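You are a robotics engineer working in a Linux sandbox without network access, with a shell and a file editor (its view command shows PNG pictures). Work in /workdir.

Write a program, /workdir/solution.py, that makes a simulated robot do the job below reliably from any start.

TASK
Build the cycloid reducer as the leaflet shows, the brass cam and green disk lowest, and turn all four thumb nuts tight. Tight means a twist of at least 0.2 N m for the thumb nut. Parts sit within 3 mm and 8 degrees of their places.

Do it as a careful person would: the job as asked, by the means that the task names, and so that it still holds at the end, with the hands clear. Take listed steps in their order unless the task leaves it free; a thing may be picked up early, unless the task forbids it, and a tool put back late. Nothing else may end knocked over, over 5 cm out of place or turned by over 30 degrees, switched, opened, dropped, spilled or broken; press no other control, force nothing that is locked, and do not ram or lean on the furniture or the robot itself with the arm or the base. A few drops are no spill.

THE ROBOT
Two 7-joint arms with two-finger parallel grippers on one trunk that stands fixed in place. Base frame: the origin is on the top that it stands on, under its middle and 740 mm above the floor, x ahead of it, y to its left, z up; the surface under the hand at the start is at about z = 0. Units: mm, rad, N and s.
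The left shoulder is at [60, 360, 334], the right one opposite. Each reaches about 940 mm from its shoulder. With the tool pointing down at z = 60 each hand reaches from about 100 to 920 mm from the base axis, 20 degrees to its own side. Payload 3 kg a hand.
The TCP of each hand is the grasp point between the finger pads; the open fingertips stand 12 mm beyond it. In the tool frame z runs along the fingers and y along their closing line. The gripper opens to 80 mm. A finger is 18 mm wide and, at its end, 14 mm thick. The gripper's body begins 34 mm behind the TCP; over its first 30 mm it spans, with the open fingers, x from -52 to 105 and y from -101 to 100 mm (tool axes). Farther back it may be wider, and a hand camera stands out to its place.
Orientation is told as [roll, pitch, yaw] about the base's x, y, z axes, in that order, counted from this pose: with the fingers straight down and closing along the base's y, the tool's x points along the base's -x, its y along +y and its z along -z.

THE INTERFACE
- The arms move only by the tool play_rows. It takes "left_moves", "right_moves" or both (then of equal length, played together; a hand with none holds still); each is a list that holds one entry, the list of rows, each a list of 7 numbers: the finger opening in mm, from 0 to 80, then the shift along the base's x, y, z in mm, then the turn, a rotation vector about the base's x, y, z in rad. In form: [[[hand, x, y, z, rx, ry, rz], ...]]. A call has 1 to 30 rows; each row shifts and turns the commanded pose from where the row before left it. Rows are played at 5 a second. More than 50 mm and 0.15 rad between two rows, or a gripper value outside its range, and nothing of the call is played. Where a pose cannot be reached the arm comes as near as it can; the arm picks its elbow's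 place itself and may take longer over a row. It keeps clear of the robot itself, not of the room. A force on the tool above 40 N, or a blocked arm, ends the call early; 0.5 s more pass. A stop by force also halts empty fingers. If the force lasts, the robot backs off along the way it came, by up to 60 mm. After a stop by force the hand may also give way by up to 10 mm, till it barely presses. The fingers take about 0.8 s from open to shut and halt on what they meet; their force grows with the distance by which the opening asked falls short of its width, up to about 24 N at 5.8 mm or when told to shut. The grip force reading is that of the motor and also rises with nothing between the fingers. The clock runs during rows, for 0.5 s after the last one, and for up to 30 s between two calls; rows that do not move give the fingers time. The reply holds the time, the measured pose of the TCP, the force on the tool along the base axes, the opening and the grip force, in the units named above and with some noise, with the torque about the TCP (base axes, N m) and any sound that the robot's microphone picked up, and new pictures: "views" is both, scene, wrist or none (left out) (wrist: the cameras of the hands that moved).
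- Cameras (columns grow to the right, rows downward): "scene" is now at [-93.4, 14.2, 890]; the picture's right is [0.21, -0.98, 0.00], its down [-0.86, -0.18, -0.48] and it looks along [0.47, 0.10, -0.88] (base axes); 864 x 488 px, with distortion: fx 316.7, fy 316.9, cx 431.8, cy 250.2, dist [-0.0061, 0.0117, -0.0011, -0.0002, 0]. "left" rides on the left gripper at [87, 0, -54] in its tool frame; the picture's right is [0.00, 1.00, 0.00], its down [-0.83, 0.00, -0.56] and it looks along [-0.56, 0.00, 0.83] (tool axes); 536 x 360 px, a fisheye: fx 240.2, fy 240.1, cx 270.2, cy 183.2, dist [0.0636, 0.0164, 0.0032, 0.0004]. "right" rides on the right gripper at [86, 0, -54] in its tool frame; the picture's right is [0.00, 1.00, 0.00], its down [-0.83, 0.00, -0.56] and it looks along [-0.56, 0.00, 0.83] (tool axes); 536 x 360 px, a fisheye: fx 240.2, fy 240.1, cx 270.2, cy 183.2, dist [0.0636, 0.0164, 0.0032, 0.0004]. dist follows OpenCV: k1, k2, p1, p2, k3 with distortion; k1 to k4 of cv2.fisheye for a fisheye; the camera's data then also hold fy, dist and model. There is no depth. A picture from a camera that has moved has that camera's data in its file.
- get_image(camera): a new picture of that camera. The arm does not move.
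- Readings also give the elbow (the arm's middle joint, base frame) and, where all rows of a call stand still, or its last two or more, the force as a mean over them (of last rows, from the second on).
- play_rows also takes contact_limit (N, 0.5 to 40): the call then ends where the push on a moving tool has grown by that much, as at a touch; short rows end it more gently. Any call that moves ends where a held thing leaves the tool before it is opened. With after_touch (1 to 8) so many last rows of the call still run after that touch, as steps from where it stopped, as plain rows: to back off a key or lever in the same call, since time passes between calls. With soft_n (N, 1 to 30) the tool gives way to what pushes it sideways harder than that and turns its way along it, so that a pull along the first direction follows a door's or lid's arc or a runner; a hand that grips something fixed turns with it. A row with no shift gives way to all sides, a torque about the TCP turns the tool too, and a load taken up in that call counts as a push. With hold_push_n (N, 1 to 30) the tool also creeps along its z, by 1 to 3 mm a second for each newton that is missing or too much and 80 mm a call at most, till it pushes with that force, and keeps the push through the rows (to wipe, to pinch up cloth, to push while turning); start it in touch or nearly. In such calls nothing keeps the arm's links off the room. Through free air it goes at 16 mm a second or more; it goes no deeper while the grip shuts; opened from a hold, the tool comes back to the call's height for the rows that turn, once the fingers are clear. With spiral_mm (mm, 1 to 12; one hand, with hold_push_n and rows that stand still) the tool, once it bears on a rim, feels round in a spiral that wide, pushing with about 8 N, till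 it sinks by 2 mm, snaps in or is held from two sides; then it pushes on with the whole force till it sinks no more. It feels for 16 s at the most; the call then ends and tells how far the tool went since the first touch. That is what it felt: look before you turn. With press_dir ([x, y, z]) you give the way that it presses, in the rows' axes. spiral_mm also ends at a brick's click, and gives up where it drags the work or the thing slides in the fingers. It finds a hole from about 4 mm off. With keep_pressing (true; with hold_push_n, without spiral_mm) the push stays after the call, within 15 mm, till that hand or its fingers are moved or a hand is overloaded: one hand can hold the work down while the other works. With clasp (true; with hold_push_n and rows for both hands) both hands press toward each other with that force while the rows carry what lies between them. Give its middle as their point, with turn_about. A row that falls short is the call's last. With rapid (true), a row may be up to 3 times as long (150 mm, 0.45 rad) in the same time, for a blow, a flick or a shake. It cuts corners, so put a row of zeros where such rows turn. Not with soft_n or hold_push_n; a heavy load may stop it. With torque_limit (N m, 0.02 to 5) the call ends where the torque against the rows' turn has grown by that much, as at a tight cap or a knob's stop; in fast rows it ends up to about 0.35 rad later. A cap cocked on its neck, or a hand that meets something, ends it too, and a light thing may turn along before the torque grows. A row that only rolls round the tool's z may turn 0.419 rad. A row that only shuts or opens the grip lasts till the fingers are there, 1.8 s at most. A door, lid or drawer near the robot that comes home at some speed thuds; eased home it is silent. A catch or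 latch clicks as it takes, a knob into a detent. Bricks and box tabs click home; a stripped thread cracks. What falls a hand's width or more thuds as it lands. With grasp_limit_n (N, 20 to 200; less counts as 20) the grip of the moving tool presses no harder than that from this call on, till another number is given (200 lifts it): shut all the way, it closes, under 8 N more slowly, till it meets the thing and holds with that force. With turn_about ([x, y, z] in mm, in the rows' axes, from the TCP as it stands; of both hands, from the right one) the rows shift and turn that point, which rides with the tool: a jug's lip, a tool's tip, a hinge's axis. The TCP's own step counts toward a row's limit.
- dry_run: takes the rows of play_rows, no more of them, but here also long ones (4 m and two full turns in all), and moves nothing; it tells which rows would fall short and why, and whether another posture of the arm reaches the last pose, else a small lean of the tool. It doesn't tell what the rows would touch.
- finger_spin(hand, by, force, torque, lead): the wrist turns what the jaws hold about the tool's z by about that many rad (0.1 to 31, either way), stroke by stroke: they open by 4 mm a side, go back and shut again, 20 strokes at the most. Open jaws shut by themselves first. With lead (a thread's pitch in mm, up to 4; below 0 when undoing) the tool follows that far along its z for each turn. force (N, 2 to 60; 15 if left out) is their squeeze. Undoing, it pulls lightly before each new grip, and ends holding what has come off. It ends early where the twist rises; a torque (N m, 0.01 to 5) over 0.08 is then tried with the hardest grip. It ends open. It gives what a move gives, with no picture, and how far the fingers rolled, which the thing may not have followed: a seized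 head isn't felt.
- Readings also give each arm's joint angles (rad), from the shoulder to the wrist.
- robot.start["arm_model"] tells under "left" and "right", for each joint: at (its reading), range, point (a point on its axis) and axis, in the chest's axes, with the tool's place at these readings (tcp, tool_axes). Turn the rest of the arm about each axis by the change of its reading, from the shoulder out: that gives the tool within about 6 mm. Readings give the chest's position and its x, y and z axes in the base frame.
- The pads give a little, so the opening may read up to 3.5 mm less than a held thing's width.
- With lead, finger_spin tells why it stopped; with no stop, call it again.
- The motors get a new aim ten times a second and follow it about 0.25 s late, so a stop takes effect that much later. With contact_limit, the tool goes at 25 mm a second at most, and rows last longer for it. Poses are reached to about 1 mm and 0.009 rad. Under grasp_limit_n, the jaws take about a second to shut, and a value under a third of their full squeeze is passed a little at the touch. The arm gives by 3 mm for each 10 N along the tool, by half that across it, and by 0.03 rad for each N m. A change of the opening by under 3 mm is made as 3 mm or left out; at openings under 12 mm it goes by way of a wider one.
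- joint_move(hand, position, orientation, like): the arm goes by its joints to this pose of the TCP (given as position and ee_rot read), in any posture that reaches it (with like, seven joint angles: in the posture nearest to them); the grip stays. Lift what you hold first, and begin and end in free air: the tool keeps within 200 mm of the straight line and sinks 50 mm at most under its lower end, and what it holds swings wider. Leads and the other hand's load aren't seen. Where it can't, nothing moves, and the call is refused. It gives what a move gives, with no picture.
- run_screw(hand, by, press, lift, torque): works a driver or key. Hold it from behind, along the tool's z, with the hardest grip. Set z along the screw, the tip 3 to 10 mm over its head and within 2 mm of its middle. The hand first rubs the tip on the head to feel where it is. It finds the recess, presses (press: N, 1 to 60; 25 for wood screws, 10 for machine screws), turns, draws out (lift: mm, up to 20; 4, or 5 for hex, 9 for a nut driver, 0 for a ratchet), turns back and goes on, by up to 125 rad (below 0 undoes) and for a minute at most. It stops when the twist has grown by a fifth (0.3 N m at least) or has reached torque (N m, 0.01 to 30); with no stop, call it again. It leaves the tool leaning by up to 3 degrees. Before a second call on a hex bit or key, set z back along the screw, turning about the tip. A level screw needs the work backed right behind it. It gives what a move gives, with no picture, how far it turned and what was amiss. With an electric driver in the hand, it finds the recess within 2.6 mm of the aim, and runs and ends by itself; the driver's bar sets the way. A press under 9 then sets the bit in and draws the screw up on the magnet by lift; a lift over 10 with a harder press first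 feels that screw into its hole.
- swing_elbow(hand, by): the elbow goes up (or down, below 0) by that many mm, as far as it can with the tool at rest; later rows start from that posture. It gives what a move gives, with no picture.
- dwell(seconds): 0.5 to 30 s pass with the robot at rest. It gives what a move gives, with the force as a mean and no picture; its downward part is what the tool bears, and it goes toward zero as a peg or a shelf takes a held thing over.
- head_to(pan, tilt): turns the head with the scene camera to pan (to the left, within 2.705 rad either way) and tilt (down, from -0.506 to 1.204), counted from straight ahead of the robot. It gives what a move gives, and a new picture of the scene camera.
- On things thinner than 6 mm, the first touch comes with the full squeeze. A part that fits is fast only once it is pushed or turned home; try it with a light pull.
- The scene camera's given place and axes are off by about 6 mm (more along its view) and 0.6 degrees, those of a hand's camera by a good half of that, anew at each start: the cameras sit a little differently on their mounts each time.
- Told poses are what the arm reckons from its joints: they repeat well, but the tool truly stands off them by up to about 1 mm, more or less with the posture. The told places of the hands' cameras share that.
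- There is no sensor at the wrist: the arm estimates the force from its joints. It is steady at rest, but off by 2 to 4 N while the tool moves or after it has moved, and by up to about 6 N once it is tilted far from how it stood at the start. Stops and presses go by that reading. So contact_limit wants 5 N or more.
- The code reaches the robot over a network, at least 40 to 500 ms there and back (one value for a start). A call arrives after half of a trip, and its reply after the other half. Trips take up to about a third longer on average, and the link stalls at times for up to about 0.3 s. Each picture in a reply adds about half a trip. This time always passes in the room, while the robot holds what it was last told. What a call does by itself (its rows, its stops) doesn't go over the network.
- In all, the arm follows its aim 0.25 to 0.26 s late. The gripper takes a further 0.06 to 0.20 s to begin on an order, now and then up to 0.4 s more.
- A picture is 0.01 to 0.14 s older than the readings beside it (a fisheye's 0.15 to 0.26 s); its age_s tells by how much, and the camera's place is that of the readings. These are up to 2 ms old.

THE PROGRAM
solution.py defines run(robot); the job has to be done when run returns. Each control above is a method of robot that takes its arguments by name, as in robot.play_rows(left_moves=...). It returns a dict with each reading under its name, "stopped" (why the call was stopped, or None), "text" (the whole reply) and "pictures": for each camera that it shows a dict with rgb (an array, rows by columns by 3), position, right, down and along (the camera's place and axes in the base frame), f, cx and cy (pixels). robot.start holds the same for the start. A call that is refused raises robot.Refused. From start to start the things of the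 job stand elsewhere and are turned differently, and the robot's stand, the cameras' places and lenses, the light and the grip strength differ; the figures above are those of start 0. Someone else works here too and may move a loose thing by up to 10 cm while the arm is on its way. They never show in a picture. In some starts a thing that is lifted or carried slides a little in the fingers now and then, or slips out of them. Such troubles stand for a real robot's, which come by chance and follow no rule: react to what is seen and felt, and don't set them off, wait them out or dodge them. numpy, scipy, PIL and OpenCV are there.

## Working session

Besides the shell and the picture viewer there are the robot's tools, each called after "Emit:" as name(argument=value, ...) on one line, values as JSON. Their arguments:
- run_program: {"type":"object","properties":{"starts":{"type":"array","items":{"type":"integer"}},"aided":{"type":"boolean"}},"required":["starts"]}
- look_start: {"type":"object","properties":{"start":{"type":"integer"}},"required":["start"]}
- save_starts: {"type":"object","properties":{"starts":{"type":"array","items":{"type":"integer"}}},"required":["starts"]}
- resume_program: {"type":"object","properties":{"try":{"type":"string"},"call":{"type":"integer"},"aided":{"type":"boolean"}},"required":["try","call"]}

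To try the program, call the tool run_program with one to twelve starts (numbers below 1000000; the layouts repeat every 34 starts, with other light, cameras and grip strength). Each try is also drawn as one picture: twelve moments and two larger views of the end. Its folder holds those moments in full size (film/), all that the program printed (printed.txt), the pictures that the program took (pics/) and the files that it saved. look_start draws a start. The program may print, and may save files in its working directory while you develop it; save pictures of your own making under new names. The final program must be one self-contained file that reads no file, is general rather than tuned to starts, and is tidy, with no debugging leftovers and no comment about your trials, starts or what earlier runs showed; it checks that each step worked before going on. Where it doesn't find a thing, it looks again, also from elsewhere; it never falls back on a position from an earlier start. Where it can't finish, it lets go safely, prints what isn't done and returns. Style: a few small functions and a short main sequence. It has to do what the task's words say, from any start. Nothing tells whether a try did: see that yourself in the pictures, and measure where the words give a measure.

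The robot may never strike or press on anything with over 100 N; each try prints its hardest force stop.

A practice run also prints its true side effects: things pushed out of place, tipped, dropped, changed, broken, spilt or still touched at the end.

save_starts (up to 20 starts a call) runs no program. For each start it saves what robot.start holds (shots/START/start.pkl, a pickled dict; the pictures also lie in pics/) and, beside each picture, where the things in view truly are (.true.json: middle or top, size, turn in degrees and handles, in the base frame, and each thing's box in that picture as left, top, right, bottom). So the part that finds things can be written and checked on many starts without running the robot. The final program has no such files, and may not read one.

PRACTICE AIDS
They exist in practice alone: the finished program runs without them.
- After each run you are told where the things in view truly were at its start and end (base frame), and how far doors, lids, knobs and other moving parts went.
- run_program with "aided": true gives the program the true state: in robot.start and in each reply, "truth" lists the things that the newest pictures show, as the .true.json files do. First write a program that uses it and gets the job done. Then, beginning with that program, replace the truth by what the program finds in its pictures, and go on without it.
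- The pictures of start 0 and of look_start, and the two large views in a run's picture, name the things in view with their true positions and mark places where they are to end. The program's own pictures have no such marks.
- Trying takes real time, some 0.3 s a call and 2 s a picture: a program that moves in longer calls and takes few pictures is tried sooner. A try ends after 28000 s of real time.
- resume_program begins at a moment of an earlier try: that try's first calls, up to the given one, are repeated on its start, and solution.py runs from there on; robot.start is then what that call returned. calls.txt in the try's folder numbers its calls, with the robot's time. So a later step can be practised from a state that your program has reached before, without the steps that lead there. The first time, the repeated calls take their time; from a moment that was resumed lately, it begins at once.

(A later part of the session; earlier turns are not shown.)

```bash
cd /workdir; cat dev/p4_plan.py
```

```text
# ---------------------------------------------------------------- keeping clear

def polar(hand, tool):
    """A tool pose as radius, bearing and height about the arm's foot, the wrist's twist and the lean."""
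    x, y = tool[:2, 3] - hand.shoulder
    bearing = np.arctan2(y, x)
    R = np.array([[cos(bearing), sin(bearing), 0], [-sin(bearing), cos(bearing), 0], [0, 0, 1]]) @ (tool @ DOWN)[:3, :3]
    twist = np.arctan2(R[1, 0] - R[0, 1], R[0, 0] + R[1, 1]) - hand.easy_twist
    lean = np.array([-R[1, 2], R[0, 2]]) / np.sinc(np.arccos(min(R[2, 2], 1)) / pi)
    return np.array([np.hypot(x, y), bearing, tool[2, 3], wrap(twist), *lean])


def from_polar(hand, radius, bearing, z, twist, lean_x=0.0, lean_y=0.0):
    return (pose(*hand.shoulder, yaw=bearing) @ motion(np.array([radius, 0, z, lean_x, lean_y, 0]))
            @ pose(yaw=twist + hand.easy_twist) @ DOWN)


def arm_line(hand, tool):
    """Points along the arm from the top of the hand to the elbow, and how far the wrist is from the shoulder."""
    shoulder, top = np.array([*hand.shoulder, 334]), tool[:3, 3] - 207 * tool[:3, 2]
    inward = (shoulder - top) * (1, 1, 0)
    wrist = top + 88 * unit(inward - (inward @ tool[:3, 2]) * tool[:3, 2])
    stretch, ahead = norm(wrist - shoulder), unit(wrist - shoulder)
    along = np.clip((327 ** 2 - 393 ** 2 + stretch ** 2) / (2 * stretch), -327, 327)
    elbow = shoulder + along * ahead + np.sqrt(327 ** 2 - along ** 2) * unit((0, 0, 1) - ahead[2] * ahead)
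    return np.vstack([top, np.linspace(wrist, elbow, 6)]), stretch


def above(hand, tool, height, back=0):
    """The pose so much higher and back along the tool; also farther out where the elbow would else fold too far."""
    tool, outward = raised(tool, height) @ pose(z=-back), pose(*2 * unit(tool[:2, 3] - hand.shoulder))
    while arm_line(hand, tool)[1] < 250:
        tool = outward @ tool
    return tool


def viewpoint(hand, target, distance, twist, lean):
    """The tool pose from which the hand's camera looks at the target point."""
    turned = from_polar(hand, 0, np.arctan2(*(target[:2] - hand.shoulder)[::-1]), 0, twist, 0, lean)
    return pose(*(target - apply(turned @ hand.mount, np.array([0, 0, distance])))) @ turned


def extent(boxes, tool):
    """The least and the greatest coordinates of each of the boxes that ride on the tool."""
    reach = boxes[:, :, None] * tool[:3, :3]
    return reach.min(1).sum(-1) + tool[:3, 3], reach.max(1).sum(-1) + tool[:3, 3]


NEAR, FAR = 25, 90  # how far back along the tool the hand stops to look on its way to a part


class Room:
    """What the arms keep clear of: things, the table, and the walls beyond it (at an x) and to its right (at a y)."""

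    def __init__(self, things, walls):
        self.points, self.walls = np.vstack([thing.points for thing in things]), walls
        self.tall = cKDTree(self.points[self.points[:, 2] > 60])

    def clearance(self, hand, tool, boxes):
        """The least distance (up to 20) of the arm and of the boxes in the tool frame from anything."""
        (low, high), arm = extent(boxes, tool), arm_line(hand, tool)[0]
        least = min(20, low[4:, 2].min(), self.tall.query(arm, distance_upper_bound=80)[0].min() - 55,
                    self.walls[0] - max(high[:, 0].max(), arm[:, 0].max() + 70),
                    min(low[:, 1].min(), arm[:, 1].min() - 70) - self.walls[1])
        local = (self.points - tool[:3, 3]) @ tool[:3, :3]
        local = local[((local > boxes[:, 0].min(0) - 20) & (local < boxes[:, 1].max(0) + 20)).all(1)][:, None]
        beyond = np.maximum(boxes[:, 0] - local, local - boxes[:, 1])
        return (norm(np.maximum(beyond, 0), axis=2) + np.minimum(beyond.max(2), 0)).min(initial=least)

    def strain(self, hand, tool, boxes, rise=0):
        """How awkward it is to come in along the tool and then down by `rise` to the pose; infinite if impossible."""
        stretches = [arm_line(hand, raised(tool, height))[1] for height in (0, rise)]
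        twist, sideways = abs(polar(hand, tool)[3:5])
        if min(stretches) < 243 or max(stretches) > 705 or twist > 2.6:
            return np.inf
        room = self.clearance(hand, tool, boxes)
        for back in (0, NEAR, 55, FAR) if rise else ():
            room = room if room < 1 else min(room, self.clearance(hand, above(hand, tool, rise, back), boxes))
        if room < 1:
            return np.inf
        sight = np.linspace(apply(above(hand, tool, rise, NEAR), hand.mount[:3, 3]), tool[:3, 3], 40)[:28]
        blind = self.tall.query(sight, distance_upper_bound=9)[0].min() < 5
        cramp = max(0, 7 - room) + max(0, 300 - min(stretches), max(stretches) - 620) / 20
        return cramp + twist / 2 + 3 * sideways + 5 * blind

    def is_free(self, hand, tool):
        """Tells whether the hand and its load have plenty of room at this pose."""
        boxes = hand_boxes(max(hand.aim, hand.width))
        if hand.load:
            boxes = np.vstack([boxes, [(hand.load.points.min(0), hand.load.points.max(0))]])
        return self.clearance(hand, tool, boxes) > 14

    def route(self, hand, goal):
        """Poses that lead round the arm's foot to the goal, higher up or farther ahead where something is in the way."""
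        ways_out = [[T] + [above(hand, T, 0, back) for back in range(15, 121, 15)] for T in (hand.goal, goal)]
        doors = [next((T for T in way if self.is_free(hand, T)), way[0]) for way in ways_out]
        ends = np.array([polar(hand, T) for T in doors])
        count = int(np.max(abs(ends[1] - ends[0]) / (45, 45 / ends[:, 0].max(), 45, 0.13, 0.13, 0.13))) + 2
        for bulge in (0, 60, 120, 200):
            way = [pose(bulge * sin(pi * k / (count - 1))) @ from_polar(hand, *place)
                   for k, place in enumerate(np.linspace(*ends, count))]
            lifts = [next((lift for lift in range(0, 300, 15) if self.is_free(hand, above(hand, T, lift))), None) for T in way]
            if None not in lifts[1:-1]:
                lifts = maximum_filter([lift or 0 for lift in lifts], 3)
                way = [doors[0], *(above(hand, T, lift) for T, lift in zip(way, lifts)), doors[1], goal]
                return [B for A, B in zip([hand.goal] + way, way) if norm(step_between(A, B)) > 1e-3] or [goal]
        return None


# ---------------------------------------------------------------- grips and seats

# Where the jaws close (in the part's frame), how they may lean, how far down the part they reach, its width there,
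# their opening, and how far off their middle they begin, so that one of them drags the part out of a corner.
Grip = namedtuple("Grip", "sites pitches depth width opening drag", defaults=(0,))
KEYED = ("brass cam", "steel cam", "flange")  # round to grip, but not to seat
LEANS, MORE_LEANS = (0, 0.25, -0.25, 0.5, 0.7, 0.9), np.arange(-0.48, 1.0, 0.12)


def dragging(sites, depth, width):
    return [Grip(sites, MORE_LEANS, depth, width, 80, side * (36 - width / 2)) for side in (1, -1)]


def round_grips(kind, depth, width):
    sites = [pose(yaw=yaw) for yaw in np.arange(0, SHAPES[kind].period or 0.1, 0.2)]
    cramped = [pose(yaw=yaw) @ pose(shift) for yaw in (0, 0.1) for shift in (0, 3, -3, 5.5, -5.5)]
    return [Grip(sites, LEANS, depth, width, width + 13), Grip(cramped, MORE_LEANS, depth, width, width + 8),
            *dragging(cramped[:3] + cramped[5:8], depth, width)]


def wall_grips(lobe):
    """One finger in a disk's bore, the other on a lobe of its rim."""
    sites = [pose(yaw=lobe) @ pose(30.6, yaw=yaw) for yaw in (pi / 2, -pi / 2)]
    return [Grip(sites, (0,), 4, 36, 46), Grip(sites, (0.4, -0.4, 0.55, 0.7, 0.85), 7, 36.3, 46)]


# The first grip of a kind is for seating it; the others get it out of cramped places.
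GRIPS = {
    "roller": round_grips("roller", 14, 18),
    "lying roller": [Grip([pose(3)], (0.87, 0.8), 16.5, 18, 31),  # leans enough to stand it up
                     Grip([pose(3)], (0, 0.3, -0.3, 0.6), 16.5, 18, 31),
                     Grip([pose(x) for x in (0, 4, -4)], MORE_LEANS, 13.5, 18, 28),
                     Grip([pose(yaw=pi / 2)], MORE_LEANS, 14, 22, 32),
                     *dragging([pose(x) for x in (0, 4, -4)], 13.5, 18), *dragging([pose(yaw=pi / 2)], 14, 22)],
    "brass cam": round_grips("brass cam", 6.5, 30), "steel cam": round_grips("steel cam", 6.5, 30),
    "green disk": wall_grips(LOBE / 2), "yellow disk": wall_grips(0),
    "flange": round_grips("flange", 18, 40), "bearing": round_grips("bearing", 9, 52),
    "cover": [Grip([pose(51), pose(51, yaw=pi)], (0, 0.25, -0.25, 0.5), 6.5, 17, 26)],
    "nut": round_grips("nut", 9.5, 26),
}


def hold(kind, site, pitch, depth):
    """The part's pose in the tool frame when the hand takes it at the site, leaning by pitch about its closing line."""
    turned = pose(pitch=pitch) @ DOWN
    pad = apply(turned, grid(np.linspace(-9, 9, 19), [0], np.linspace(-5, 12, 18)))
    lowest = pad[:, 2].min()
    middle = pad[pad[:, 2] < lowest + depth, 0].mean()
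    return inv(site @ pose(-middle, 0, SHAPES[kind].height - depth - lowest) @ turned)


# Places in the base's frame; the height above them at which a part is free, the opening that lets it go, and the
# height at which that is done, where the fingers have no room lower down.
Seat = namedtuple("Seat", "places free opening drop", defaults=(0,))
DISK_TURN = pi / 14  # the disks mesh with the rollers at this turn while the brass cam points along -y
NUT_START, NUT_DOWN, NUT_PITCH = 116.5, 110.0, 1.0
TIGHT = 0.2  # N m
SEATS = {
    "roller": Seat([pose(yaw=k * pi / 4) @ pose(RING_RADIUS, 0, PLATE_TOP) for k in range(8)], 25, 25, 2),
    "brass cam": Seat([pose(0, -THROW, PLATE_TOP, -pi / 2)], 20, 40),
    "green disk": Seat([pose(0, -THROW, PLATE_TOP, DISK_TURN)], 25, 42, 14),
    "steel cam": Seat([pose(0, THROW, PLATE_TOP + LAYER, pi / 2)], 14, 38),
    "yellow disk": Seat([pose(0, THROW, PLATE_TOP + LAYER, DISK_TURN)], 16, 42, 6),
    "flange": Seat([pose(0, 0, 80, DISK_TURN)], 24, 52),
    "bearing": Seat([pose(0, 0, 102)], 31, 62),
    "cover": Seat([pose(0, 0, 102.5)], 29, 26),
    "nut": Seat([pose(yaw=(k + 0.5) * pi / 2) @ pose(POST_RADIUS, 0, NUT_START) for k in range(4)], 11, 38),
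}
ORDER = [part for part, seat in SEATS.items() for _ in seat.places]
```

```bash
cd /workdir; sed -n 1,260p dev/p5_bench.py
```

```text
# ---------------------------------------------------------------- the bench and what lies on it

FURNITURE = Counter(["leaflet", "rack"])
PARTS = Counter(sorted(ORDER, key=lambda part: -SHAPES[part].radius))


class Bench:
    """The two hands and all that is known about the things round them."""

    def __init__(self, robot):
        self.hands = [Hand(robot, side) for side in ("left", "right")]
        self.fixed = [Thing("mast", pose())] + [Thing("arm", pose(*hand.shoulder)) for hand in self.hands]
        self.loose, self.built, self.base, self.walls = [], [], None, (np.inf, -np.inf)
        self.tried, self.refused = [], []  # ways that went wrong, and ways that the arms can't follow
        self.unfound = Counter()

    def things(self, but=None):
        return [thing for thing in self.fixed + self.loose + self.built if thing is not but]

    def room(self, but=None):
        return Room(self.things(but) + [Thing("leeway", pose(*hand.shoulder)) for hand in self.hands], self.walls)

    def missing(self):
        loads = [hand.load for hand in self.hands if hand.load]
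        return FURNITURE + PARTS - Counter(thing.part for thing in self.things() + loads)

    def park(self, hand):
        if norm(step_between(hand.goal, hand.home)) > 5:
            self.follow(hand, self.way_to(hand, hand.home) or [above(hand, hand.goal, 0, FAR)])
            self.straighten(hand)

    def straighten(self, hand):
        if self.room().is_free(hand, hand.goal):
            hand.straighten()

    def way_to(self, hand, goal):
        self.straighten(hand)
        return self.room().route(hand, goal)

    def follow(self, hand, route):
        """Moves along the route; next to the wall in short stages, so that the elbow can't wander into it."""
        stage = 6 if hand.shoulder[1] - self.walls[1] < 300 else len(route)
        for first in range(0, len(route), stage):
            if first:
                self.straighten(hand)
            hand.move(*route[first:first + stage], pace=49)

    def route(self, hand, goal, *then):
        """A route to the goal, if the arm can follow it and go on through `then`. Parks the other arm first."""
        self.park(self.hands[hand is self.hands[0]])
        route = self.way_to(hand, goal)
        return route if route and hand.reaches([*route, *then]) else None

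    def travel(self, hand, goal):
        route = self.route(hand, goal)
        if not route:
            raise Failed(f"the {hand.side} hand has no way to its place")
        self.follow(hand, route)
        hand.goal = pose(*step_between(goal, hand.tool)[:3] / 4) @ goal  # bleeds off errors in the commanded pose

    def look_at(self, hands, target, distance, twist):
        """A view of the target point, if one of the hands can get there."""
        room, options = self.room(), []
        for hand, lean in product(hands, (0, 0.2, -0.2, 0.4, 0.6)):
            tool = viewpoint(hand, target, distance, twist, lean)
            options.append((room.strain(hand, tool, hand_boxes(80)) + 3 * abs(lean) + hand.goal[2, 3] / 100, hand, tool))
        for cost, hand, tool in sorted(options, key=lambda option: option[0]):
            if cost < np.inf:
                with suppress(Failed):
                    self.travel(hand, tool)
                    return [hand.look()]
        return []

    def confirm(self, thing, views, least=0.4):
        """Tells whether the views show the thing about where it is believed to be, and corrects its pose."""
        shape, others = thing.shape, self.things(thing)
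        guesses = nearby(thing.pose, 4, 1, 4 / shape.radius * bool(shape.period), 1.5 / shape.radius)
        T, match = fit(shape, best_pose(shape, guesses, views, others), views, level(shape), others, (3, 2, 1.5, 1.5))
        if match > least:
            thing.pose = T
        return match > least

    def notice(self, views):
        """Corrects the poses of the loose things that the views show well, and finds those that were moved."""
        for thing in list(self.loose):
            clear = [view for view in views if norm(view.pose[:3, 3] - thing.pose[:3, 3]) < 280
                     and view.share(thing, self.things(thing)) > 0.8]
            if clear and not self.confirm(thing, clear, 0.3):
                self.loose.remove(thing)
        self.discover(views, FURNITURE, self.fixed, 3)
        self.discover(views, PARTS, self.loose, 1.5)

    def discover(self, views, parts, known, cell):
        """Adds those of the parts to `known` that are missing and show in the views."""
        chart = Chart(views, self.things(), cell)
        for floor, part in product((0, 8, PLATE_TOP), parts):
            kinds = [kind for kind in PAINTS if kind.endswith(part) and self.missing()[part]]
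            sightings = [(score, Thing(kind, raised(T, floor + 8.5))) for kind in kinds
                         for score, T in chart.likely(SHAPES[kind], PAINTS[kind], floor) if score > 0.5]
            for score, thing in sorted(sightings, key=lambda sighting: -sighting[0]):
                larger = [other for other in self.things() if other.shape.radius > min(thing.shape.radius, 60)]
                thing.pose[2, 3] = max(other.floor(thing.pose) for other in larger)
                if (self.missing()[part] and abs(thing.pose[2, 3] - floor) < 9 and apart(thing.pose, self.base) < 750
                        and not any(other.clashes(thing) for other in self.things())):
                    clear = [view for view in views if thing.shape.radius > 30 or not self.misleads(view, thing)]
                    if clear and self.confirm(thing, best_views(clear, thing, self.things()), max(0.3, 1.02 - score)):
                        known.append(thing)

    def misleads(self, view, thing):
        """Tells whether the thing would be largely hidden in the view, or show just where a known part does."""
        top = thing.pose[:3, 3] + (0, 0, thing.shape.face.top)
        return view.share(thing, self.things()) < 0.55 or any(view.off_sight(top, other) < min(other.shape.radius + 2, 30)
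                                                              for other in self.loose + self.built)

    def search(self, part):
        """Looks for things that have gone missing, first below the hand that worked last, then all over the table."""
        if not any(thing.part == part for thing in self.loose):
            del self.unfound[part]
        last = min((hand.goal[:3, 3] for hand in self.hands), key=lambda place: place[2]) * (1, 1, 0)
        spots = grid((30, 200, 360, 500), self.base[1, 3] + np.linspace(-540, 540, 7), [0])
        for spot, twist in product([last, *sorted(spots, key=lambda spot: norm(spot - last))], (0.8, -0.8)):
            for view in self.look_at(self.hands, spot, 280, twist) if self.missing() - self.unfound else []:
                self.notice([view])
        self.unfound = self.missing()


# The left hand's places for a first look round (x, y, yaw, pitch); the right hand's mirror them.
OUTLOOKS = [(440, 400, 1.0, 0.1), (400, 400, 1.57, 0.15), (315, 360, 0, 0.59), (215, 40, -1.25, 0.59),
            (440, 110, 0, 0.4), (440, 360, 0, 0.35)]


def look_round(bench, height):
    views = []
    for hand, (x, y, yaw, pitch) in product(bench.hands, OUTLOOKS):
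        side = np.sign(hand.shoulder[1])
        with suppress(Failed):
            bench.travel(hand, above(hand, pose(x, side * y, 0, side * yaw, pitch) @ DOWN, height))
            views.append(hand.look())
    return views


def measure_base(bench, guess):
    """Goes round the base with each hand, which also calibrates its camera; gives the views."""
    bench.fixed.append(Thing("base", guess))
    try:
        rounds = [sum((bench.look_at([hand], guess[:3, 3] + (0, 0, 85), 165, twist) for twist in (-1.8, -0.6, 0.6, 1.8)), [])
                  for hand in bench.hands[::-1]]
        A, B = (calibrate(hand, views, guess) for hand, views in zip(bench.hands[::-1], rounds))
    finally:
        bench.fixed.pop()
    bench.base = best_of(SHAFT, BASE.equivalents(A @ motion(step_of(inv(A) @ B) / 2)), sum(rounds, []))
    bench.fixed.append(Thing("base", bench.base))
    return sum(rounds, [])


def survey(bench):
    """Finds the walls, the base and all that lies on the table."""
    views = []
    for height in (205, 250, 300):
        views += look_round(bench, height)
        chart = Chart(views, bench.things(), 3)
        far_edge, right_edge = chart.table_edges()
        bench.walls = far_edge + 30, right_edge - 100
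        for _, guess in chart.likely(BASE, GREY)[:1]:
            with suppress(Failed):
                return bench.notice(views + measure_base(bench, guess))
    raise Stuck("the base was not found")


# ---------------------------------------------------------------- choosing how to take and place a part

Way = namedtuple("Way", "cost hand tool pose")  # pose: that of the part while the hand is at `tool`
Plan = namedtuple("Plan", "cost picks ends")


def by_cost(ways):
    return sorted(ways, key=lambda way: way.cost)


def count_alike(way, others):
    return sum(other.hand is way.hand and norm(step_between(way.tool, other.tool) * (1, 1, 1, 60, 60, 60)) < 12
               for other in others)


def ways_to(bench, room, hand, held, poses, boxes, rise):
    """The hand's ways of being at one of the poses with a part that has the pose `held` in the tool frame."""
    ways = [Way(room.strain(hand, T @ inv(held), boxes, rise), hand, T @ inv(held), T) for T in poses]
    ways = [(way, count_alike(way, bench.tried)) for way in ways if way.cost < np.inf]
    return by_cost(way._replace(cost=way.cost + 10 * failures) for way, failures in ways if failures < 2)


def seatings(bench, room, hand, part, held):
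    """The ways of bringing a held part to one of its free seats."""
    seat, pitches, (pitch, roll) = SEATS[part], GRIPS[part][0].pitches, np.arcsin(inv(held)[2, :2])
    if not min(pitches) - 0.12 < pitch < max(pitches) + 0.12 or abs(roll) > 0.12:
        return []
    free = [bench.base @ place for place in seat.places
            if not any(thing.part == part and apart(thing.pose, bench.base @ place) < 10 for thing in bench.built)]
    poses = [raised(T, seat.drop) for place in free for T in SHAPES[part].equivalents(place)]
    return ways_to(bench, room, hand, held, poses, hand_boxes(seat.opening), seat.free + 12 - seat.drop)


def plans_for(bench, thing, grip, direct):
    """Plans for taking a thing with a grip; if `direct`, only those after which it can be seated as it is held."""
    room, boxes, plans = bench.room(thing), hand_boxes(grip.opening, grip.width), []
    for hand, site, pitch in product(bench.hands, grip.sites, grip.pitches):
        held = pose(y=grip.drag) @ hold(thing.kind, site, pitch, grip.depth)
        picks = ways_to(bench, room, hand, held, thing.shape.equivalents(thing.pose), boxes, 10)
        ends = seatings(bench, room, hand, thing.part, held @ thing.shape.turn) if picks and direct else []
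        if ends or picks and not direct:
            cost = 6 * abs(pitch) + hand.goal[2, 3] / 400 + sum(way.cost for way in picks[:1] + ends[:1])
            plans.append(Plan(cost, picks, ends))
    return by_cost(plans)


def choose(bench, ways, rise, back=0):
    """The first of the ways that the robot finds itself able to come to from so far above and behind."""
    for way in ways:
        if not count_alike(way, bench.refused):
            if bench.route(way.hand, above(way.hand, way.tool, rise, back), raised(way.tool, rise), way.tool):
                return way
            bench.refused.append(way)
    return None


def resting(load):
    """What the load is once it is set down, upright if at all possible, and its pose then in the tool frame."""
    leans = [T for T in (pose(pitch=pitch) @ DOWN for pitch in np.arange(-0.6, 1.1, 0.01))
             if extent(hand_boxes(0)[4:], T)[0][:, 2].min() > apply(T, load.points)[:, 2].min() + 6]
    kind, lean = load.part, max(leans, key=lambda T: (T @ load.pose)[2, 2])
    T = lean @ load.pose
    middle, yaw = T[:3, 3], yaw_of(T)
    if kind == "roller" and T[2, 2] < cos(0.36):
        kind, lean = "lying roller", min(leans, key=lambda T: abs((T @ load.pose)[2, 2]) + 0.1 * abs(T[0, 2]))
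        T = lean @ load.pose @ pose(z=ROLLER.height / 2)
        middle, yaw = T[:3, 3], np.arctan2(T[1, 2], T[0, 2])
    return kind, inv(lean) @ pose(*middle[:2], apply(lean, load.points)[:, 2].min(), yaw)


def free_spots(bench, radius):
    """Roomy places on the table, well apart from each other, first those that both arms reach with ease."""
    spots = grid(np.arange(200, 521, 20), bench.base[1, 3] + np.arange(-400, 401, 20))
    space = cKDTree(bench.room().points[:, :2]).query(spots)[0] - radius
    reach = np.array([norm(spots - hand.shoulder, axis=1) for hand in bench.hands])
    cost = np.maximum(0, np.maximum(350 - reach, reach - 600)).sum(0) / 10 - np.minimum(space, 50)
    chosen = []
    for k in np.argsort(cost):
        if space[k] > 10 and all(norm(spots[k] - spot) > 70 for spot in chosen):
            chosen.append(spots[k])
    return chosen[:12]


# ---------------------------------------------------------------- the steps

def fetch(bench, part):
    """Takes a part of this kind, if it can in a way that suits its seat, else in any way, else one that is in the way."""
    wanted = sorted((thing for thing in bench.loose if thing.part == part),
                    key=lambda thing: (thing.kind == part, apart(thing.pose, bench.base)))
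```

```bash
cd /workdir; sed -n 260,490p dev/p5_bench.py; cat dev/dbg.py; cat dev/off.py; cat dev/f.sh dev/build.sh dev/ed.py dev/mkres.py
```

```text
                    key=lambda thing: (thing.kind == part, apart(thing.pose, bench.base)))
    if not wanted:
        raise Stuck(f"the {part} was not found")
    gaps = {thing: apart(thing.pose, wanted[0].pose) - thing.shape.radius for thing in bench.loose if thing.part != part}
    around_it = sorted((thing for thing in gaps if gaps[thing] < 130), key=gaps.get)
    for thing, grip, direct in ([(thing, GRIPS[thing.kind][0], True) for thing in wanted]
                                + [(thing, grip, False) for thing in wanted + around_it for grip in GRIPS[thing.kind]]):
        for plan in plans_for(bench, thing, grip, direct):
            pick = choose(bench, plan.picks, 10, FAR)
            if pick and (not direct or choose(bench, plan.ends, SEATS[part].free + 12 - SEATS[part].drop)):
                bench.tried.append(pick)
                thing.pose = pick.pose
                grasp(bench, pick.hand, thing, grip, inv(pick.tool) @ pick.pose)
                return bench.tried.pop().hand
    raise Stuck(f"the {part} cannot be reached")


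def close_in(bench, hand, thing, grip, held):
    """Brings the open jaws round the thing, looking at it twice on the way; tells whether nothing was in their way."""
    hand.aim = grip.opening
    bench.travel(hand, above(hand, thing.pose @ inv(held), 10, FAR))
    far = hand.look()
    bench.notice([far])
    if thing not in bench.loose or bench.room(thing).clearance(hand, thing.pose @ inv(held), hand_boxes(hand.aim)) < -1:
        raise Failed(f"the {thing.kind} is not quite where it was")
    if not hand.feel_to(above(hand, thing.pose @ inv(held), 10, NEAR), 12, 12):
        return False
    views = [view for view in (hand.look(), far) if view.share(thing, bench.things(thing)) > 0.3]
    if views and not (bench.confirm(thing, views[:1]) and bench.confirm(thing, views)):
        bench.loose.remove(thing)
        raise Failed(f"the {thing.kind} is gone")
    tool = thing.pose @ inv(held)
    hand.move(above(hand, tool, 10, NEAR - 10), pace=12)
    return hand.feel_to(raised(tool, 10), 12, 10) and hand.feel_to(tool, 12, 10)


def grasp(bench, hand, thing, grip, held):
    """Grips the thing and lifts it off."""
    if close_in(bench, hand, thing, grip, held):
        hand.grip(0)
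    if not abs(hand.width - grip.width + 0.7) < 2.5:
        hand.grip(grip.opening)
        hand.move(above(hand, hand.goal, 5, NEAR), pace=12)
        raise Failed(f"the {thing.kind} was missed")
    bench.loose.remove(thing)
    hand.load, hand.load_views = Thing(thing.part, pose(y=-grip.drag) @ inv(hand.tool) @ thing.pose @ thing.shape.turn), []
    hand.move(raised(hand.goal, 10), above(hand, hand.goal, 10, NEAR), pace=12)
    inspect(hand)


def inspect(hand):
    """Looks how the load sits in the fingers; gives the view and how far that is from what was believed, if it shows."""
    load, view = hand.load, hand.look()
    shape, views = load.shape, [view.in_hand()]
    spread = 1, 1, 0.5, 0.02, 0.02, 1.5 / shape.radius if shape.period else 0.001
    T, match = fit(shape, load.pose, views, spread)
    if match < 0.75:
        shifts = np.linspace(-10, 10, 21)
        slides = [pose(x, 0, z, pitch=pitch) @ T for x, z, pitch in grid(shifts, shifts, np.linspace(-0.35, 0.35, 15))]
        slid, slid_match = fit(shape, best_pose(shape, slides, views, blur=1.5), views, spread)
        if slid_match > max(match + 0.1, 0.6):
            T, match, hand.load_views = slid, slid_match, []
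    if load.part in KEYED:
        hand.load_views += views
        turned = best_of(shape, [T @ pose(yaw=yaw) for yaw in shape.turns(1.2 / shape.radius)], hand.load_views)
        T = fit(shape, turned if abs(yaw_of(inv(T) @ turned)) > 4 / shape.radius else T, views, spread)[0]
    change, load.pose = step_of(inv(load.pose) @ T), T
    return view, norm(change * (1, 1, 1, 30, 30, 30)) if match > 0.35 else np.inf


def true_seat(bench, hand, view, place):
    """The seat as this view shows it: the arm's errors differ with its posture, and the flange has some play."""
    others = bench.built + [Thing(hand.load.kind, view.tool @ hand.load.pose)]
    base, match = fit(BASE, bench.base, [view], (2, 2, 2, 0.002, 0.002, 0.01), others)
    place = base @ inv(bench.base) @ place
    if hand.load.part == "bearing":
        flange = others.pop(-2)
        found, match = fit(flange.shape, base @ inv(bench.base) @ flange.pose, [view], (2, 2, 0.3, 0.002, 0.002, 0.001), others)
        place[:2, 3] = found[:2, 3] if match > 0.4 else place[:2, 3]
    return place


def insert(bench, hand):
    """Brings the load to a free seat and lets it go there; tells whether it went in."""
    seat = SEATS[hand.load.part]
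    for _ in range(4):
        way = choose(bench, seatings(bench, bench.room(), hand, hand.load.part, hand.load.pose), seat.free + 12 - seat.drop)
        if way is None:
            return False
        bench.tried.append(way)
        place = raised(way.pose, -seat.drop)
        bench.travel(hand, raised(place, seat.free + 12) @ inv(hand.load.pose))
        view, change = inspect(hand)
        if change > 4:
            continue
        aim = true_seat(bench, hand, view, place)
        over, down = (raised(aim, height) @ inv(hand.load.pose) for height in (seat.free, seat.drop))
        hand.move(over, pace=6)
        if not hand.feel_to(down, 4, 8):
            hand.press_in(10)
        if hand.tool[2, 3] < down[2, 3] + 2.5:
            return check_seat(bench, hand, let_go(hand, seat.opening, hand.load.kind, place), aim)
        hand.move(raised(hand.goal, over[2, 3] - hand.goal[2, 3]), pace=10)
    return False


def let_go(hand, opening, kind, T):
    hand.load = None
    hand.grip(opening)
    hand.move(raised(hand.goal, 20), above(hand, hand.goal, 20, NEAR), pace=15)
    return Thing(kind, T)


def check_seat(bench, hand, thing, aim):
    """Looks, if need be from several sides, whether the thing sits right down on its seat; if not, it counts as loose."""
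    views, others = [hand.look()], bench.things()
    for twists in ((), (1.2,), (-1.2,)):
        views += [view for twist in twists for view in bench.look_at([hand], aim[:3, 3], 160, twist)]
        T = best_of(thing.shape, [raised(aim, z) for z in range(0, SEATS[thing.part].free, 3)], views, others)
        T, match = fit(thing.shape, T, views, (1, 1, 2, 0.02, 0.02, 0.03), others)
        if match > 0.4 and apart(aim, T) < 3 and abs(T[2, 3] - aim[2, 3]) < 3:
            bench.built.append(thing)
            return True
    if match > 0.4:
        bench.loose.append(Thing(thing.kind, T))
    raise Failed(f"the {thing.kind} is not on its seat")


def put_aside(bench, hand):
    """Sets the load down on a free spot, if possible so that it can be taken from there straight to its seat."""
    kind, held = resting(hand.load)
    room, opening = bench.room(), hand.width + 11
    turned = [[pose(*spot, 0, yaw) for yaw in np.arange(0, 2 * pi, 0.3)] for spot in free_spots(bench, SHAPES[kind].radius)]
    ways = [way for poses in turned for way in ways_to(bench, room, hand, held, poses, hand_boxes(opening), 20)[:6:2]]
    for direct, way in product((True, False), ways):
        if plans_for(bench, Thing(kind, way.pose), GRIPS[kind][0], direct) and choose(bench, [way], 20):
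            bench.tried.append(way)
            bench.travel(hand, raised(way.tool, 20))
            hand.feel_to(raised(way.tool, -5), 3, 7)
            if hand.tool[2, 3] > way.tool[2, 3] + 15:
                raise Failed("the spot is not free")
            bench.tried.pop()
            return bench.loose.append(let_go(hand, opening, kind, way.pose))
    raise Stuck(f"there is no room to set the {kind} down")


def install(bench, part):
    """Gets one more part of this kind onto its seat, or else one step nearer to it; tells which."""
    hand = next((hand for hand in bench.hands if hand.load), None)
    if hand is None:
        bench.search(part)
        hand = fetch(bench, part)
    if hand.load.part == part and insert(bench, hand):
        return True
    put_aside(bench, hand)
    return False


def tighten(bench, nut):
    """Runs a nut down its stud and turns it tight; tells whether it is felt to be tight and seen to be down."""
    grip, room = GRIPS["nut"][0], bench.room(nut)
    held = hold("nut", pose(), 0, grip.depth)
    sweeps = {hand: [from_polar(hand, *polar(hand, nut.pose @ inv(held))[:3], twist) for twist in np.linspace(-0.3, -2.6, 9)]
              for hand in bench.hands}
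    hand = min(sweeps, key=lambda hand: sum(min(room.strain(hand, T, hand_boxes(grip.opening)), 99) for T in sweeps[hand]))
    hand.aim = grip.opening
    bench.travel(hand, above(hand, sweeps[hand][0], 35))
    locate_nut(bench, hand, nut)
    tool = pose(*nut.pose[:3, 3] - (sweeps[hand][0] @ held)[:3, 3]) @ sweeps[hand][0]
    hand.move(raised(tool, 22), pace=12)
    hand.feel_to(tool, 6, 10)
    lowest, tight = tool[2, 3] - (nut.pose[2, 3] - NUT_DOWN) - 1.5, False
    for _ in range(6):
        angle = 2 * pi * (hand.goal[2, 3] - lowest) / NUT_PITCH
        tight = tight or angle > 1 and hand.spin(min(31, angle), 1.25 * TIGHT)
    tight = hand.spin(0.5, 1.6 * TIGHT) or tight or hand.spin(0.5, 1.1 * TIGHT)
    hand.move(raised(hand.goal, 20), above(hand, hand.goal, 45), pace=15)
    locate_nut(bench, hand, nut)
    return tight and nut.pose[2, 3] < NUT_DOWN + 2


def locate_nut(bench, hand, nut):
    """Looks how far down its stud a nut is."""
    views, others = [hand.look()], bench.things(nut)
    poses = [raised(nut.pose, z - nut.pose[2, 3]) @ pose(yaw=yaw)
             for z in np.arange(NUT_DOWN - 1, NUT_START + 3, 0.75) for yaw in nut.shape.turns(0.1)]
    nut.pose, match = fit(nut.shape, best_pose(nut.shape, poses, views, others), views, (0.5, 0.5, 1, 0.001, 0.001, 0.1), others)


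def persist(bench, step, what, goes):
    """Has so many goes at a step, each from what is then seen and felt; tells whether it was done."""
    bench.tried.clear()
    for _ in range(goes):
        bench.refused.clear()
        try:
            if step(bench, what):
                return True
        except Failed as mishap:
            print(f"Trying again: {mishap}.")
    return False


def withdraw(bench):
    """Sets down what is still held and takes both hands out of the way."""
    for hand in sorted(bench.hands, key=lambda hand: not hand.load):
        with suppress(Failed, Stuck):
            if hand.load:
                put_aside(bench, hand)
        with suppress(Failed):
            if hand.load:
                hand.feel_to(raised(hand.goal, -hand.goal[2, 3]), 6, 8)
                let_go(hand, hand.width + 11, hand.load.kind, hand.tool @ hand.load.pose)
        with suppress(Failed):
            bench.park(hand)


def run(robot):
    bench = Bench(robot)
    try:
        survey(bench)
        for part in ORDER:
            if not persist(bench, install, part, 20):
                raise Stuck(f"the {part} did not go in")
        slack = [nut for nut in bench.built[-4:] if not persist(bench, tighten, nut, 3)]
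        print(f"Not done: {len(slack)} of the nuts did not come tight." if slack else "The reducer is built and tight.")
    except Stuck as trouble:
        print(f"Not done: {trouble}. Still to fit: {', '.join(ORDER[len(bench.built):])}. No nut is tight yet.")
    finally:
        withdraw(bench)


# ---- development logging
import sys as _sys, time as _time
np.set_printoptions(precision=1,suppress=True,linewidth=200,sign=' ')
S6=np.array((1,1,1,57.3,57.3,57.3))
_log=open('log.txt','w'); _print=print; _calls=[0]
def log(*a): _print(*a,file=_log,flush=True)
def print(*a): log('!!',*a); _print(*a)
def _who(k=2): return _sys._getframe(k).f_code.co_name
def _name(shape): return next((k for k,s in SHAPES.items() if s is shape),'BASE' if shape is BASE else '?')
_fit=fit
def fit(shape,guess,views,*a,**k):
    T,m=_fit(shape,guess,views,*a,**k); w=_who()
    if w=='confirm': w+='<'+_who(3)
    if (w!='confirm<notice' or m<.55) and w!='calibrate': log(f'    fit {w} {_name(shape)} {m:.2f}',step_of(inv(guess)@T)*S6,'at',T[:3,3])
    return T,m
_best_of=best_of
def best_of(shape,poses,*a,**k):
    T=_best_of(shape,poses,*a,**k); log(f'    best_of {_who()} {_name(shape)} {[i for i,p in enumerate(poses) if p is T]}/{len(poses)}'); return T
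def _wrap(name,show=lambda *a:''):
    f=globals()[name]
    def g(*a,**k):
        log(f'  > {name}',show(*a,**k),f'call {_calls[0]}'); t=_time.process_time(); r=f(*a,**k)
        if _time.process_time()-t>25: log(f'  < {name} cpu {_time.process_time()-t:.0f}')
        return r
    globals()[name]=g
import pickle as _pk
def _dump(b):
    T=lambda ts:[(t.kind,t.pose) for t in ts]
    H=[{k:(T([v])[0] if k=='load' and v else v) for k,v in h.__dict__.items() if k not in ('robot','reading','load_views')} for h in b.hands]
    _pk.dump((T(b.fixed),T(b.loose),b.base,b.walls,T(b.built),H),open(f'state_{_calls[0]:04d}.pkl','wb')); return ''
def _restore(robot,data):
    fx,lo,base,walls,bu,H=_pk.loads(data); b=Bench.__new__(Bench); T=lambda ts:[Thing(*t) for t in ts]
    b.fixed,b.loose,b.built,b.base,b.walls,b.tried,b.refused,b.hands,b.unfound=T(fx),T(lo),T(bu),base,walls,[],[],[],Counter()
    r=robot.dwell(seconds=.5)
    for d in H:
        h=Hand.__new__(Hand); h.__dict__.update(d); h.robot,h.reading,h.load_views=robot,r,[]; h.load=h.load and Thing(*h.load); b.hands.append(h)
    return b
_wrap('install',lambda b,p:p.upper()+_dump(b)); _wrap('put_aside'); _wrap('survey'); _wrap('tighten',lambda b,n,*a:str(n.pose[:3,3])+_dump(b))
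_wrap('grasp',lambda b,h,t,g,held:f'{h.side} {t.kind} {t.pose[:3,3]} polar {polar(h,t.pose@inv(held))*(1,57.3,1,57.3,57.3,57.3)}')
def _state(h): return f"{h.side[0]} {np.array(h.read('position'))} F {np.array(h.read('contact_force'))} w {h.width} el {norm(h.read('elbow')-arm_line(h,h.tool)[0][-1]):.0f} {(h.reading['stopped'] or '')[-110:]}"
def _method(name,show):
    f=getattr(Hand,name)
    def g(h,*a,**k):
        try: r=f(h,*a,**k)
        except Failed: log(f'    {name} FAILED <{_who()}',_state(h)); raise
        s=show(h,r,*a,**k)
        if s is not None: log(f'    {name}',s,_state(h))
        return r
    setattr(Hand,name,g)
_method('feel_to',lambda h,r,g,*a:step_between(g,h.tool)*S6); _method('press_in',lambda *a:''); _method('grip',lambda h,r,w:None if w else '')
_method('spin',lambda h,r,*a:f"{a} rolled {h.reading['fingers rolled']} twist {polar(h,h.tool)[3]:.2f}"); _method('move',lambda *a,**k:None)
_method('reaches',lambda h,r,p:None if r else f'NO {_who(4)} {p[-1][:3,3]} '+h.robot.last_dry[h.robot.last_dry.find('fall short'):][:120])
class _Robot:
    def __init__(s,r): s._r=r; s.start=r.start; s.Refused=r.Refused
    def __getattr__(s,n):
        def g(**k):
            _calls[0]+=1; r=getattr(s._r,n)(**k)
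            if n=='dry_run': s.last_dry=r['text']
            if n=='joint_move': log('    joint_move',k['hand'],r[k['hand']+'_joint angles'],r['stopped'])
            if 'sound' in r or 'thud' in r.get('text','') or 'crack' in r.get('text',''): log('    SOUND',r.get('sound'))
            for c in r.get('pictures',{}): log(f'    pic {_calls[0]} {c}')
            return r
        return g
_run=run
def run(robot):
    import traceback
    try: globals().get('main',_run)(_Robot(robot))
    except Exception: print(traceback.format_exc())
    _print('calls',_calls[0],'cpu',round(_time.process_time()))
def _resume(robot):
    bench=_restore(robot,STATE); globals()['Bench']=lambda r:bench; globals()['survey']=lambda b:None
    rest=ORDER[len(bench.built):]; _all=list(ORDER)
    class _O(list):
        def __iter__(s): return iter(rest)
    globals()['ORDER']=_O(_all); _run(robot)
# offline helpers: exec the library, rebuild Views from saved runs
import pickle,sys,glob,json,time
exec(''.join(open(f).read() for f in sorted(glob.glob('/workdir/dev/p[0-9]_*.py'))))
np.set_printoptions(precision=2,suppress=True,linewidth=170)
def loadpic(p):
    c=json.load(open(p.replace('.png','.json'))); c['rgb']=cv2.imread(p)[:,:,::-1].copy(); return c
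class FakeRobot:
    def __init__(s,n): s.start=pickle.load(open(f'/workdir/shots/{n}/start.pkl','rb'))
def mkview(p,h,w=80):
    h.reading=dict(h.reading); h.reading[h.side+'_gripper_width']=w; return View(loadpic(p),h)
def overlay(v,items,k=3,box=None,gain=1.3,others=()):
    im=cv2.resize(np.clip((v.tones**2-8)*gain,0,255).astype('uint8'),None,fx=k,fy=k,interpolation=cv2.INTER_CUBIC)
    for shape,T in items:
        P,_=v.edges(shape,T,others)
        for u in v.project(apply(T,P)): cv2.circle(im,tuple(np.round((u+.5)*k-.5).astype(int)),0 if k<4 else 1,(255,0,255),-1)
    if box: im=im[box[1]*k:box[3]*k,box[0]*k:box[2]*k]
    return np.ascontiguousarray(im[:,:,::-1])
def state(run):
    return eval([l for f in glob.glob(f'/workdir/runs/{run}*/**/*.txt',recursive=True) for l in open(f) if l.startswith('STATE')][-1][6:])
def strength(v,shape,T,others=()):
    P,t=v.edges(shape,T,others)
    uv,n=v.normals(P,t,T)
    c=norm(sample(v.tones,(uv+.6*n)[None])-sample(v.tones,(uv-.6*n)[None]),axis=-1)[0]
    return np.sqrt(c).mean()
def tune(make,x0,steps,cases,rounds=4):
    # cases: (view,T,spread,others); coordinate search on shape parameters, refitting poses
    x=np.array(x0,float); steps=np.array(steps,float); Ts=[c[1] for c in cases]
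    f=lambda x:np.mean([strength(c[0],sh,T,c[3]) for sh in [make(*map(float,x))] for c,T in zip(cases,Ts)])
    for r in range(rounds):
        Ts=[fit(make(*map(float,x)),T,[c[0]],c[2],c[3],reaches=(2,1.5,1.5))[0] for c,T in zip(cases,Ts)]
        for i in range(len(x)):
            ds=np.linspace(-2,2,7)*steps[i]; vals=[f(x+np.eye(len(x))[i]*d) for d in ds]
            x[i]+=ds[np.argmax(vals)]
        steps*=.6; print(x,round(max(vals),3))
    return x,Ts
def zoom(v,shape,T,half,k,others=(),dots=True,gain=1.3):
    u=v.project(apply(T,np.array([0,0,shape.height/2]))).astype(int); u=np.clip(u,half,np.array(v.tones.shape[1::-1])-half)
    return overlay(v,[(shape,T)] if dots else [],k,(u[0]-half,u[1]-half,u[0]+half,u[1]+half),gain,others)
def load_run(n,run='030'):
    d=glob.glob(f'/workdir/runs/{run}_start{n}')[0]; S=eval(open(d+'/state.txt').read()[6:]); r=FakeRobot(n%34)
    hands=[Hand(r,'left'),Hand(r,'right')]; views=[]
    for h,m,b in zip(hands,S['mount'],S['base']):
        h.mount,h.base=np.array(m),np.array(b)
        views.append([mkview(f,h) for f in sorted(glob.glob(f'{d}/pics/*_{h.side}.png')) if '/000_' not in f])
    return hands,views
def truths(n):
    out=[]
    for f in sorted(glob.glob(f'/workdir/shots/{n}/pics/*.true.json')):
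        for t in json.load(open(f))['things']:
            if not any(t['centre']==o['centre'] for o in out): out.append(t)
    return out
L12=[1,18,2,3,6,7,10,13,14,20,24,33]
def load_bench(n):
    B=Bench(FakeRobot(n%34)); fx,lo,B.base,B.walls=pickle.load(open(f'/workdir/dev/bench/bench{n}.pkl','rb'))[:4]; B.fixed=[Thing(*x) for x in fx]; B.loose=[Thing(*x) for x in lo]
    for h in B.hands: h.goal=h.home
    return B
def load_state(run,call=None):
    d=glob.glob(f'/workdir/runs/{run}')[0]; n=int(d.split('start')[-1])
    fs=sorted(glob.glob(d+'/state_*.pkl')); f=fs[0] if call is None else f'{d}/state_{call:04d}.pkl'
    fx,lo,base,walls,bu,H=pickle.load(open(f,'rb')); B=Bench(FakeRobot(n%34)); T=lambda ts:[Thing(*t) for t in ts]
    B.fixed,B.loose,B.built,B.base,B.walls=T(fx),T(lo),T(bu),base,walls
    for h,x in zip(B.hands,H): h.__dict__.update(x); h.load=h.load and Thing(*h.load)
    B.files=[f for f in sorted(glob.glob(d+'/pics/*.png')) if '/000_' not in f]
    B.view=lambda f,w=80:mkview(f if isinstance(f,str) else glob.glob(f'{d}/pics/{f:03d}_*.png')[0],B.hands['right' in (f if isinstance(f,str) else glob.glob(f'{d}/pics/{f:03d}_*.png')[0])],w)
    return B
def view_at(run,call):
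    # the view of the program's call number, with the state of the step that it belongs to
    d=f'/workdir/runs/{run}'; st=max(int(f[-8:-4]) for f in glob.glob(d+'/state_*.pkl') if int(f[-8:-4])<call)
    B=load_state(run,st); L=[]; w={'l':80,'r':80}
    import re
    for l in open(d+'/log.txt'):
        m=re.search(r' ([lr]) \[.* w ([\d.]+) ',l)
        if m: w[m[1]]=float(m[2])
        if l.startswith('    pic '): L.append((int(l.split()[1]),w[l.split()[2][0]]))
    k=[c for c,_ in L].index(call)
    return B,B.view(B.files[k],L[k][1])
#!/bin/bash
# f.sh RUN START -> filtered log
grep -v "pic \|confirm<discover" /workdir/runs/$1_start$2/log.txt | sed 's/  */ /g;s/l changed by as much as was asked; the commanded pose now lies on the row.s line, as far along as the tool got/TOUCH/;s/ol passed its limit at/HIT/;s/(the readings are from after the stop); the commanded pose is now the measured one//;s/2 (\w* hand): it sank and bears again.*/SANK/' | cut -c1-${W:-190}
#!/bin/bash
# usage: dev/build.sh [extra files]  -> solution.py
cd /workdir; cat dev/p[0-9]_*.py "$@" > solution.py; python3 -m py_compile solution.py
def sub(f,a,b):
    f='/workdir/dev/'+{1:'p1_model.py',2:'p2_vision.py',3:'p3_hand.py',4:'p4_plan.py',5:'p5_bench.py'}.get(f,f)
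    s=open(f).read(); assert s.count(a)==1,(f,a,s.count(a)); open(f,'w').write(s.replace(a,b))
def between(f,a,z,b):
    # replaces from the start of a up to (not including) z
    f='/workdir/dev/'+{1:'p1_model.py',2:'p2_vision.py',3:'p3_hand.py',4:'p4_plan.py',5:'p5_bench.py'}.get(f,f)
    s=open(f).read(); assert s.count(a)==1,(f,a,s.count(a)); i=s.index(a); j=s.index(z,i+1) if z else len(s); open(f,'w').write(s[:i]+b+s[j:])
# mkres.py RUNDIR CALL -> dev/res.py defining STATE (bytes)
import sys,glob
f=glob.glob(f'/workdir/runs/{sys.argv[1]}*/state_{int(sys.argv[2]):04d}.pkl')[0]
open('/workdir/dev/res.py','w').write(f"\nSTATE={open(f,'rb').read()!r}\n")
```

```bash
cd /workdir; dev/f.sh 040 33 | grep -n -i "install\|!!\|SOUND\|FAILED" | tail -20; ls runs/040_start33 | grep -v state_; grep -n "slipped" -B25 -A8 runs/040_start33/log.txt | cut -c1-220 | tail -50
```

```text
14: > install ROLLER call 75
32: > install ROLLER call 105
47: > install ROLLER call 127
61: > install ROLLER call 150
80: > install ROLLER call 177
100: > install ROLLER call 205
119: > install ROLLER call 232
143: > install ROLLER call 265
171: > install BRASS CAM call 300
191: > install GREEN DISK call 325
206: > install GREEN DISK call 348
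224: > install STEEL CAM call 373
243: > install YELLOW DISK call 396
257: > install YELLOW DISK call 417
277: > install FLANGE call 444
289: move FAILED <follow r [ 374.5 -113.8 177.1] F [-0.4 -1.7 2. ] w 12.2 el 1 stopped in row 3 (right hand): the held thing left the tool; the commanded pose is now the measured one
290:!! Trying again: the part slipped out of the fingers.
291: > install FLANGE call 461
337:!! Not done: the flange was not found. Still to fit: flange, bearing, cover, nut, nut, nut, nut. No nut is tight yet.
calls.txt
film
film.png
log.txt
pics
printed.txt
solution.py
377-    joint_move right [1.199, 0.41, 0.023, 2.379, -0.005, 0.351, -0.665] None
378-    pic 438 right
379-    fit inspect yellow disk 0.86 [ 0.1 -0.4  0.3 -0.2 -0.2  0. ] at [  0.9  30.9  16.9]
380-    fit true_seat BASE 0.65 [ 0.2 -0.  -0.1  0.1 -0.1  0. ] at [260.6 -99.2  -0.3]
381-    feel_to [ 0.2  0.3  3.3  0.3 -0.2 -0.2] r [273.3 -67.8 113. ] F [-0.2 -0.7  2.7] w 35.4 el 1 l changed by as much as was asked; the commanded pose now lies on the row's line, as far along as the tool got
382-    press_in  r [273.4 -67.5 107.7] F [-0.5 -1.2  2.4] w 35.4 el 1 2 (right hand): it sank and bears again, or is held from two sides; the commanded pose is now the measured one
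383-    pic 444 right
384-    best_of check_seat yellow disk [0]/6
385-    fit check_seat yellow disk 0.89 [ 0.  -0.1  0.7  0.2  0.4  0.3] at [260.6 -96.3  87.4]
386-  > install FLANGE call 444
387-  > grasp right flange [ 376.7 -121.8   -0. ] polar [396.8  36.9  45.4 -78.8   8.   11.9] call 446
388-    pic 450 right
389-    feel_to [-0.6 -0.4 -1.  -0.1  0.2 -0.2] r [ 382.3 -121.2   78.6] F [ 0.3 -0.5  2. ] w 53.5 el 8 
390-    pic 452 right
391-    fit confirm<close_in flange 0.83 [ 0.  -0.3 -0.  -0.   0.   0.8] at [ 376.2 -122.6   -0. ]
392-    fit confirm<close_in flange 0.79 [ 0.   0.1 -0.  -0.   0.   2.8] at [ 376.2 -122.5   -0. ]
393-    feel_to [-0.1 -0.6 -0.8 -0.1  0.1 -0.1] r [ 376.7 -123.    54.5] F [-1.4 -2.1  1.9] w 53.5 el 15 
394-    feel_to [-0.1 -0.3 -1.  -0.1  0.1 -0.1] r [ 376.7 -122.7   44.3] F [-0.1 -1.3  2.3] w 53.5 el 16 
395-    grip  r [ 376.7 -122.7   44.4] F [-0.6 -1.8  2.7] w 38.9 el 16 
396-    pic 458 right
397-    fit inspect flange 0.64 [ 0.6  0.3 -0.   0.3 -0.  -2.6] at [-11.3   0.2  43. ]
398-    fit inspect flange 0.67 [ 0.2  0.2 -0.1  0.2 -0.1 -0.4] at [-11.6   0.3  43. ]
399-    best_of inspect flange [21]/28
400-    fit inspect flange 0.64 [ 0.2  0.1 -0.1  0.1 -0.1 -0.4] at [-11.6   0.3  43.1]
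401-    move FAILED <follow r [ 374.5 -113.8  177.1] F [-0.4 -1.7  2. ] w 12.2 el 1 stopped in row 3 (right hand): the held thing left the tool; the commanded pose is now the measured one
402:!! Trying again: the part slipped out of the fingers.
403-  > install FLANGE call 461
404-    pic 464 right
405-    pic 467 right
406-    pic 470 right
407-    pic 473 right
408-    pic 476 right
409-    fit confirm<notice bearing 0.54 [-0.1 -0.1 -0.   0.  -0.   0. ] at [ 410.2 -264.8   -0. ]
410-    pic 479 right
```

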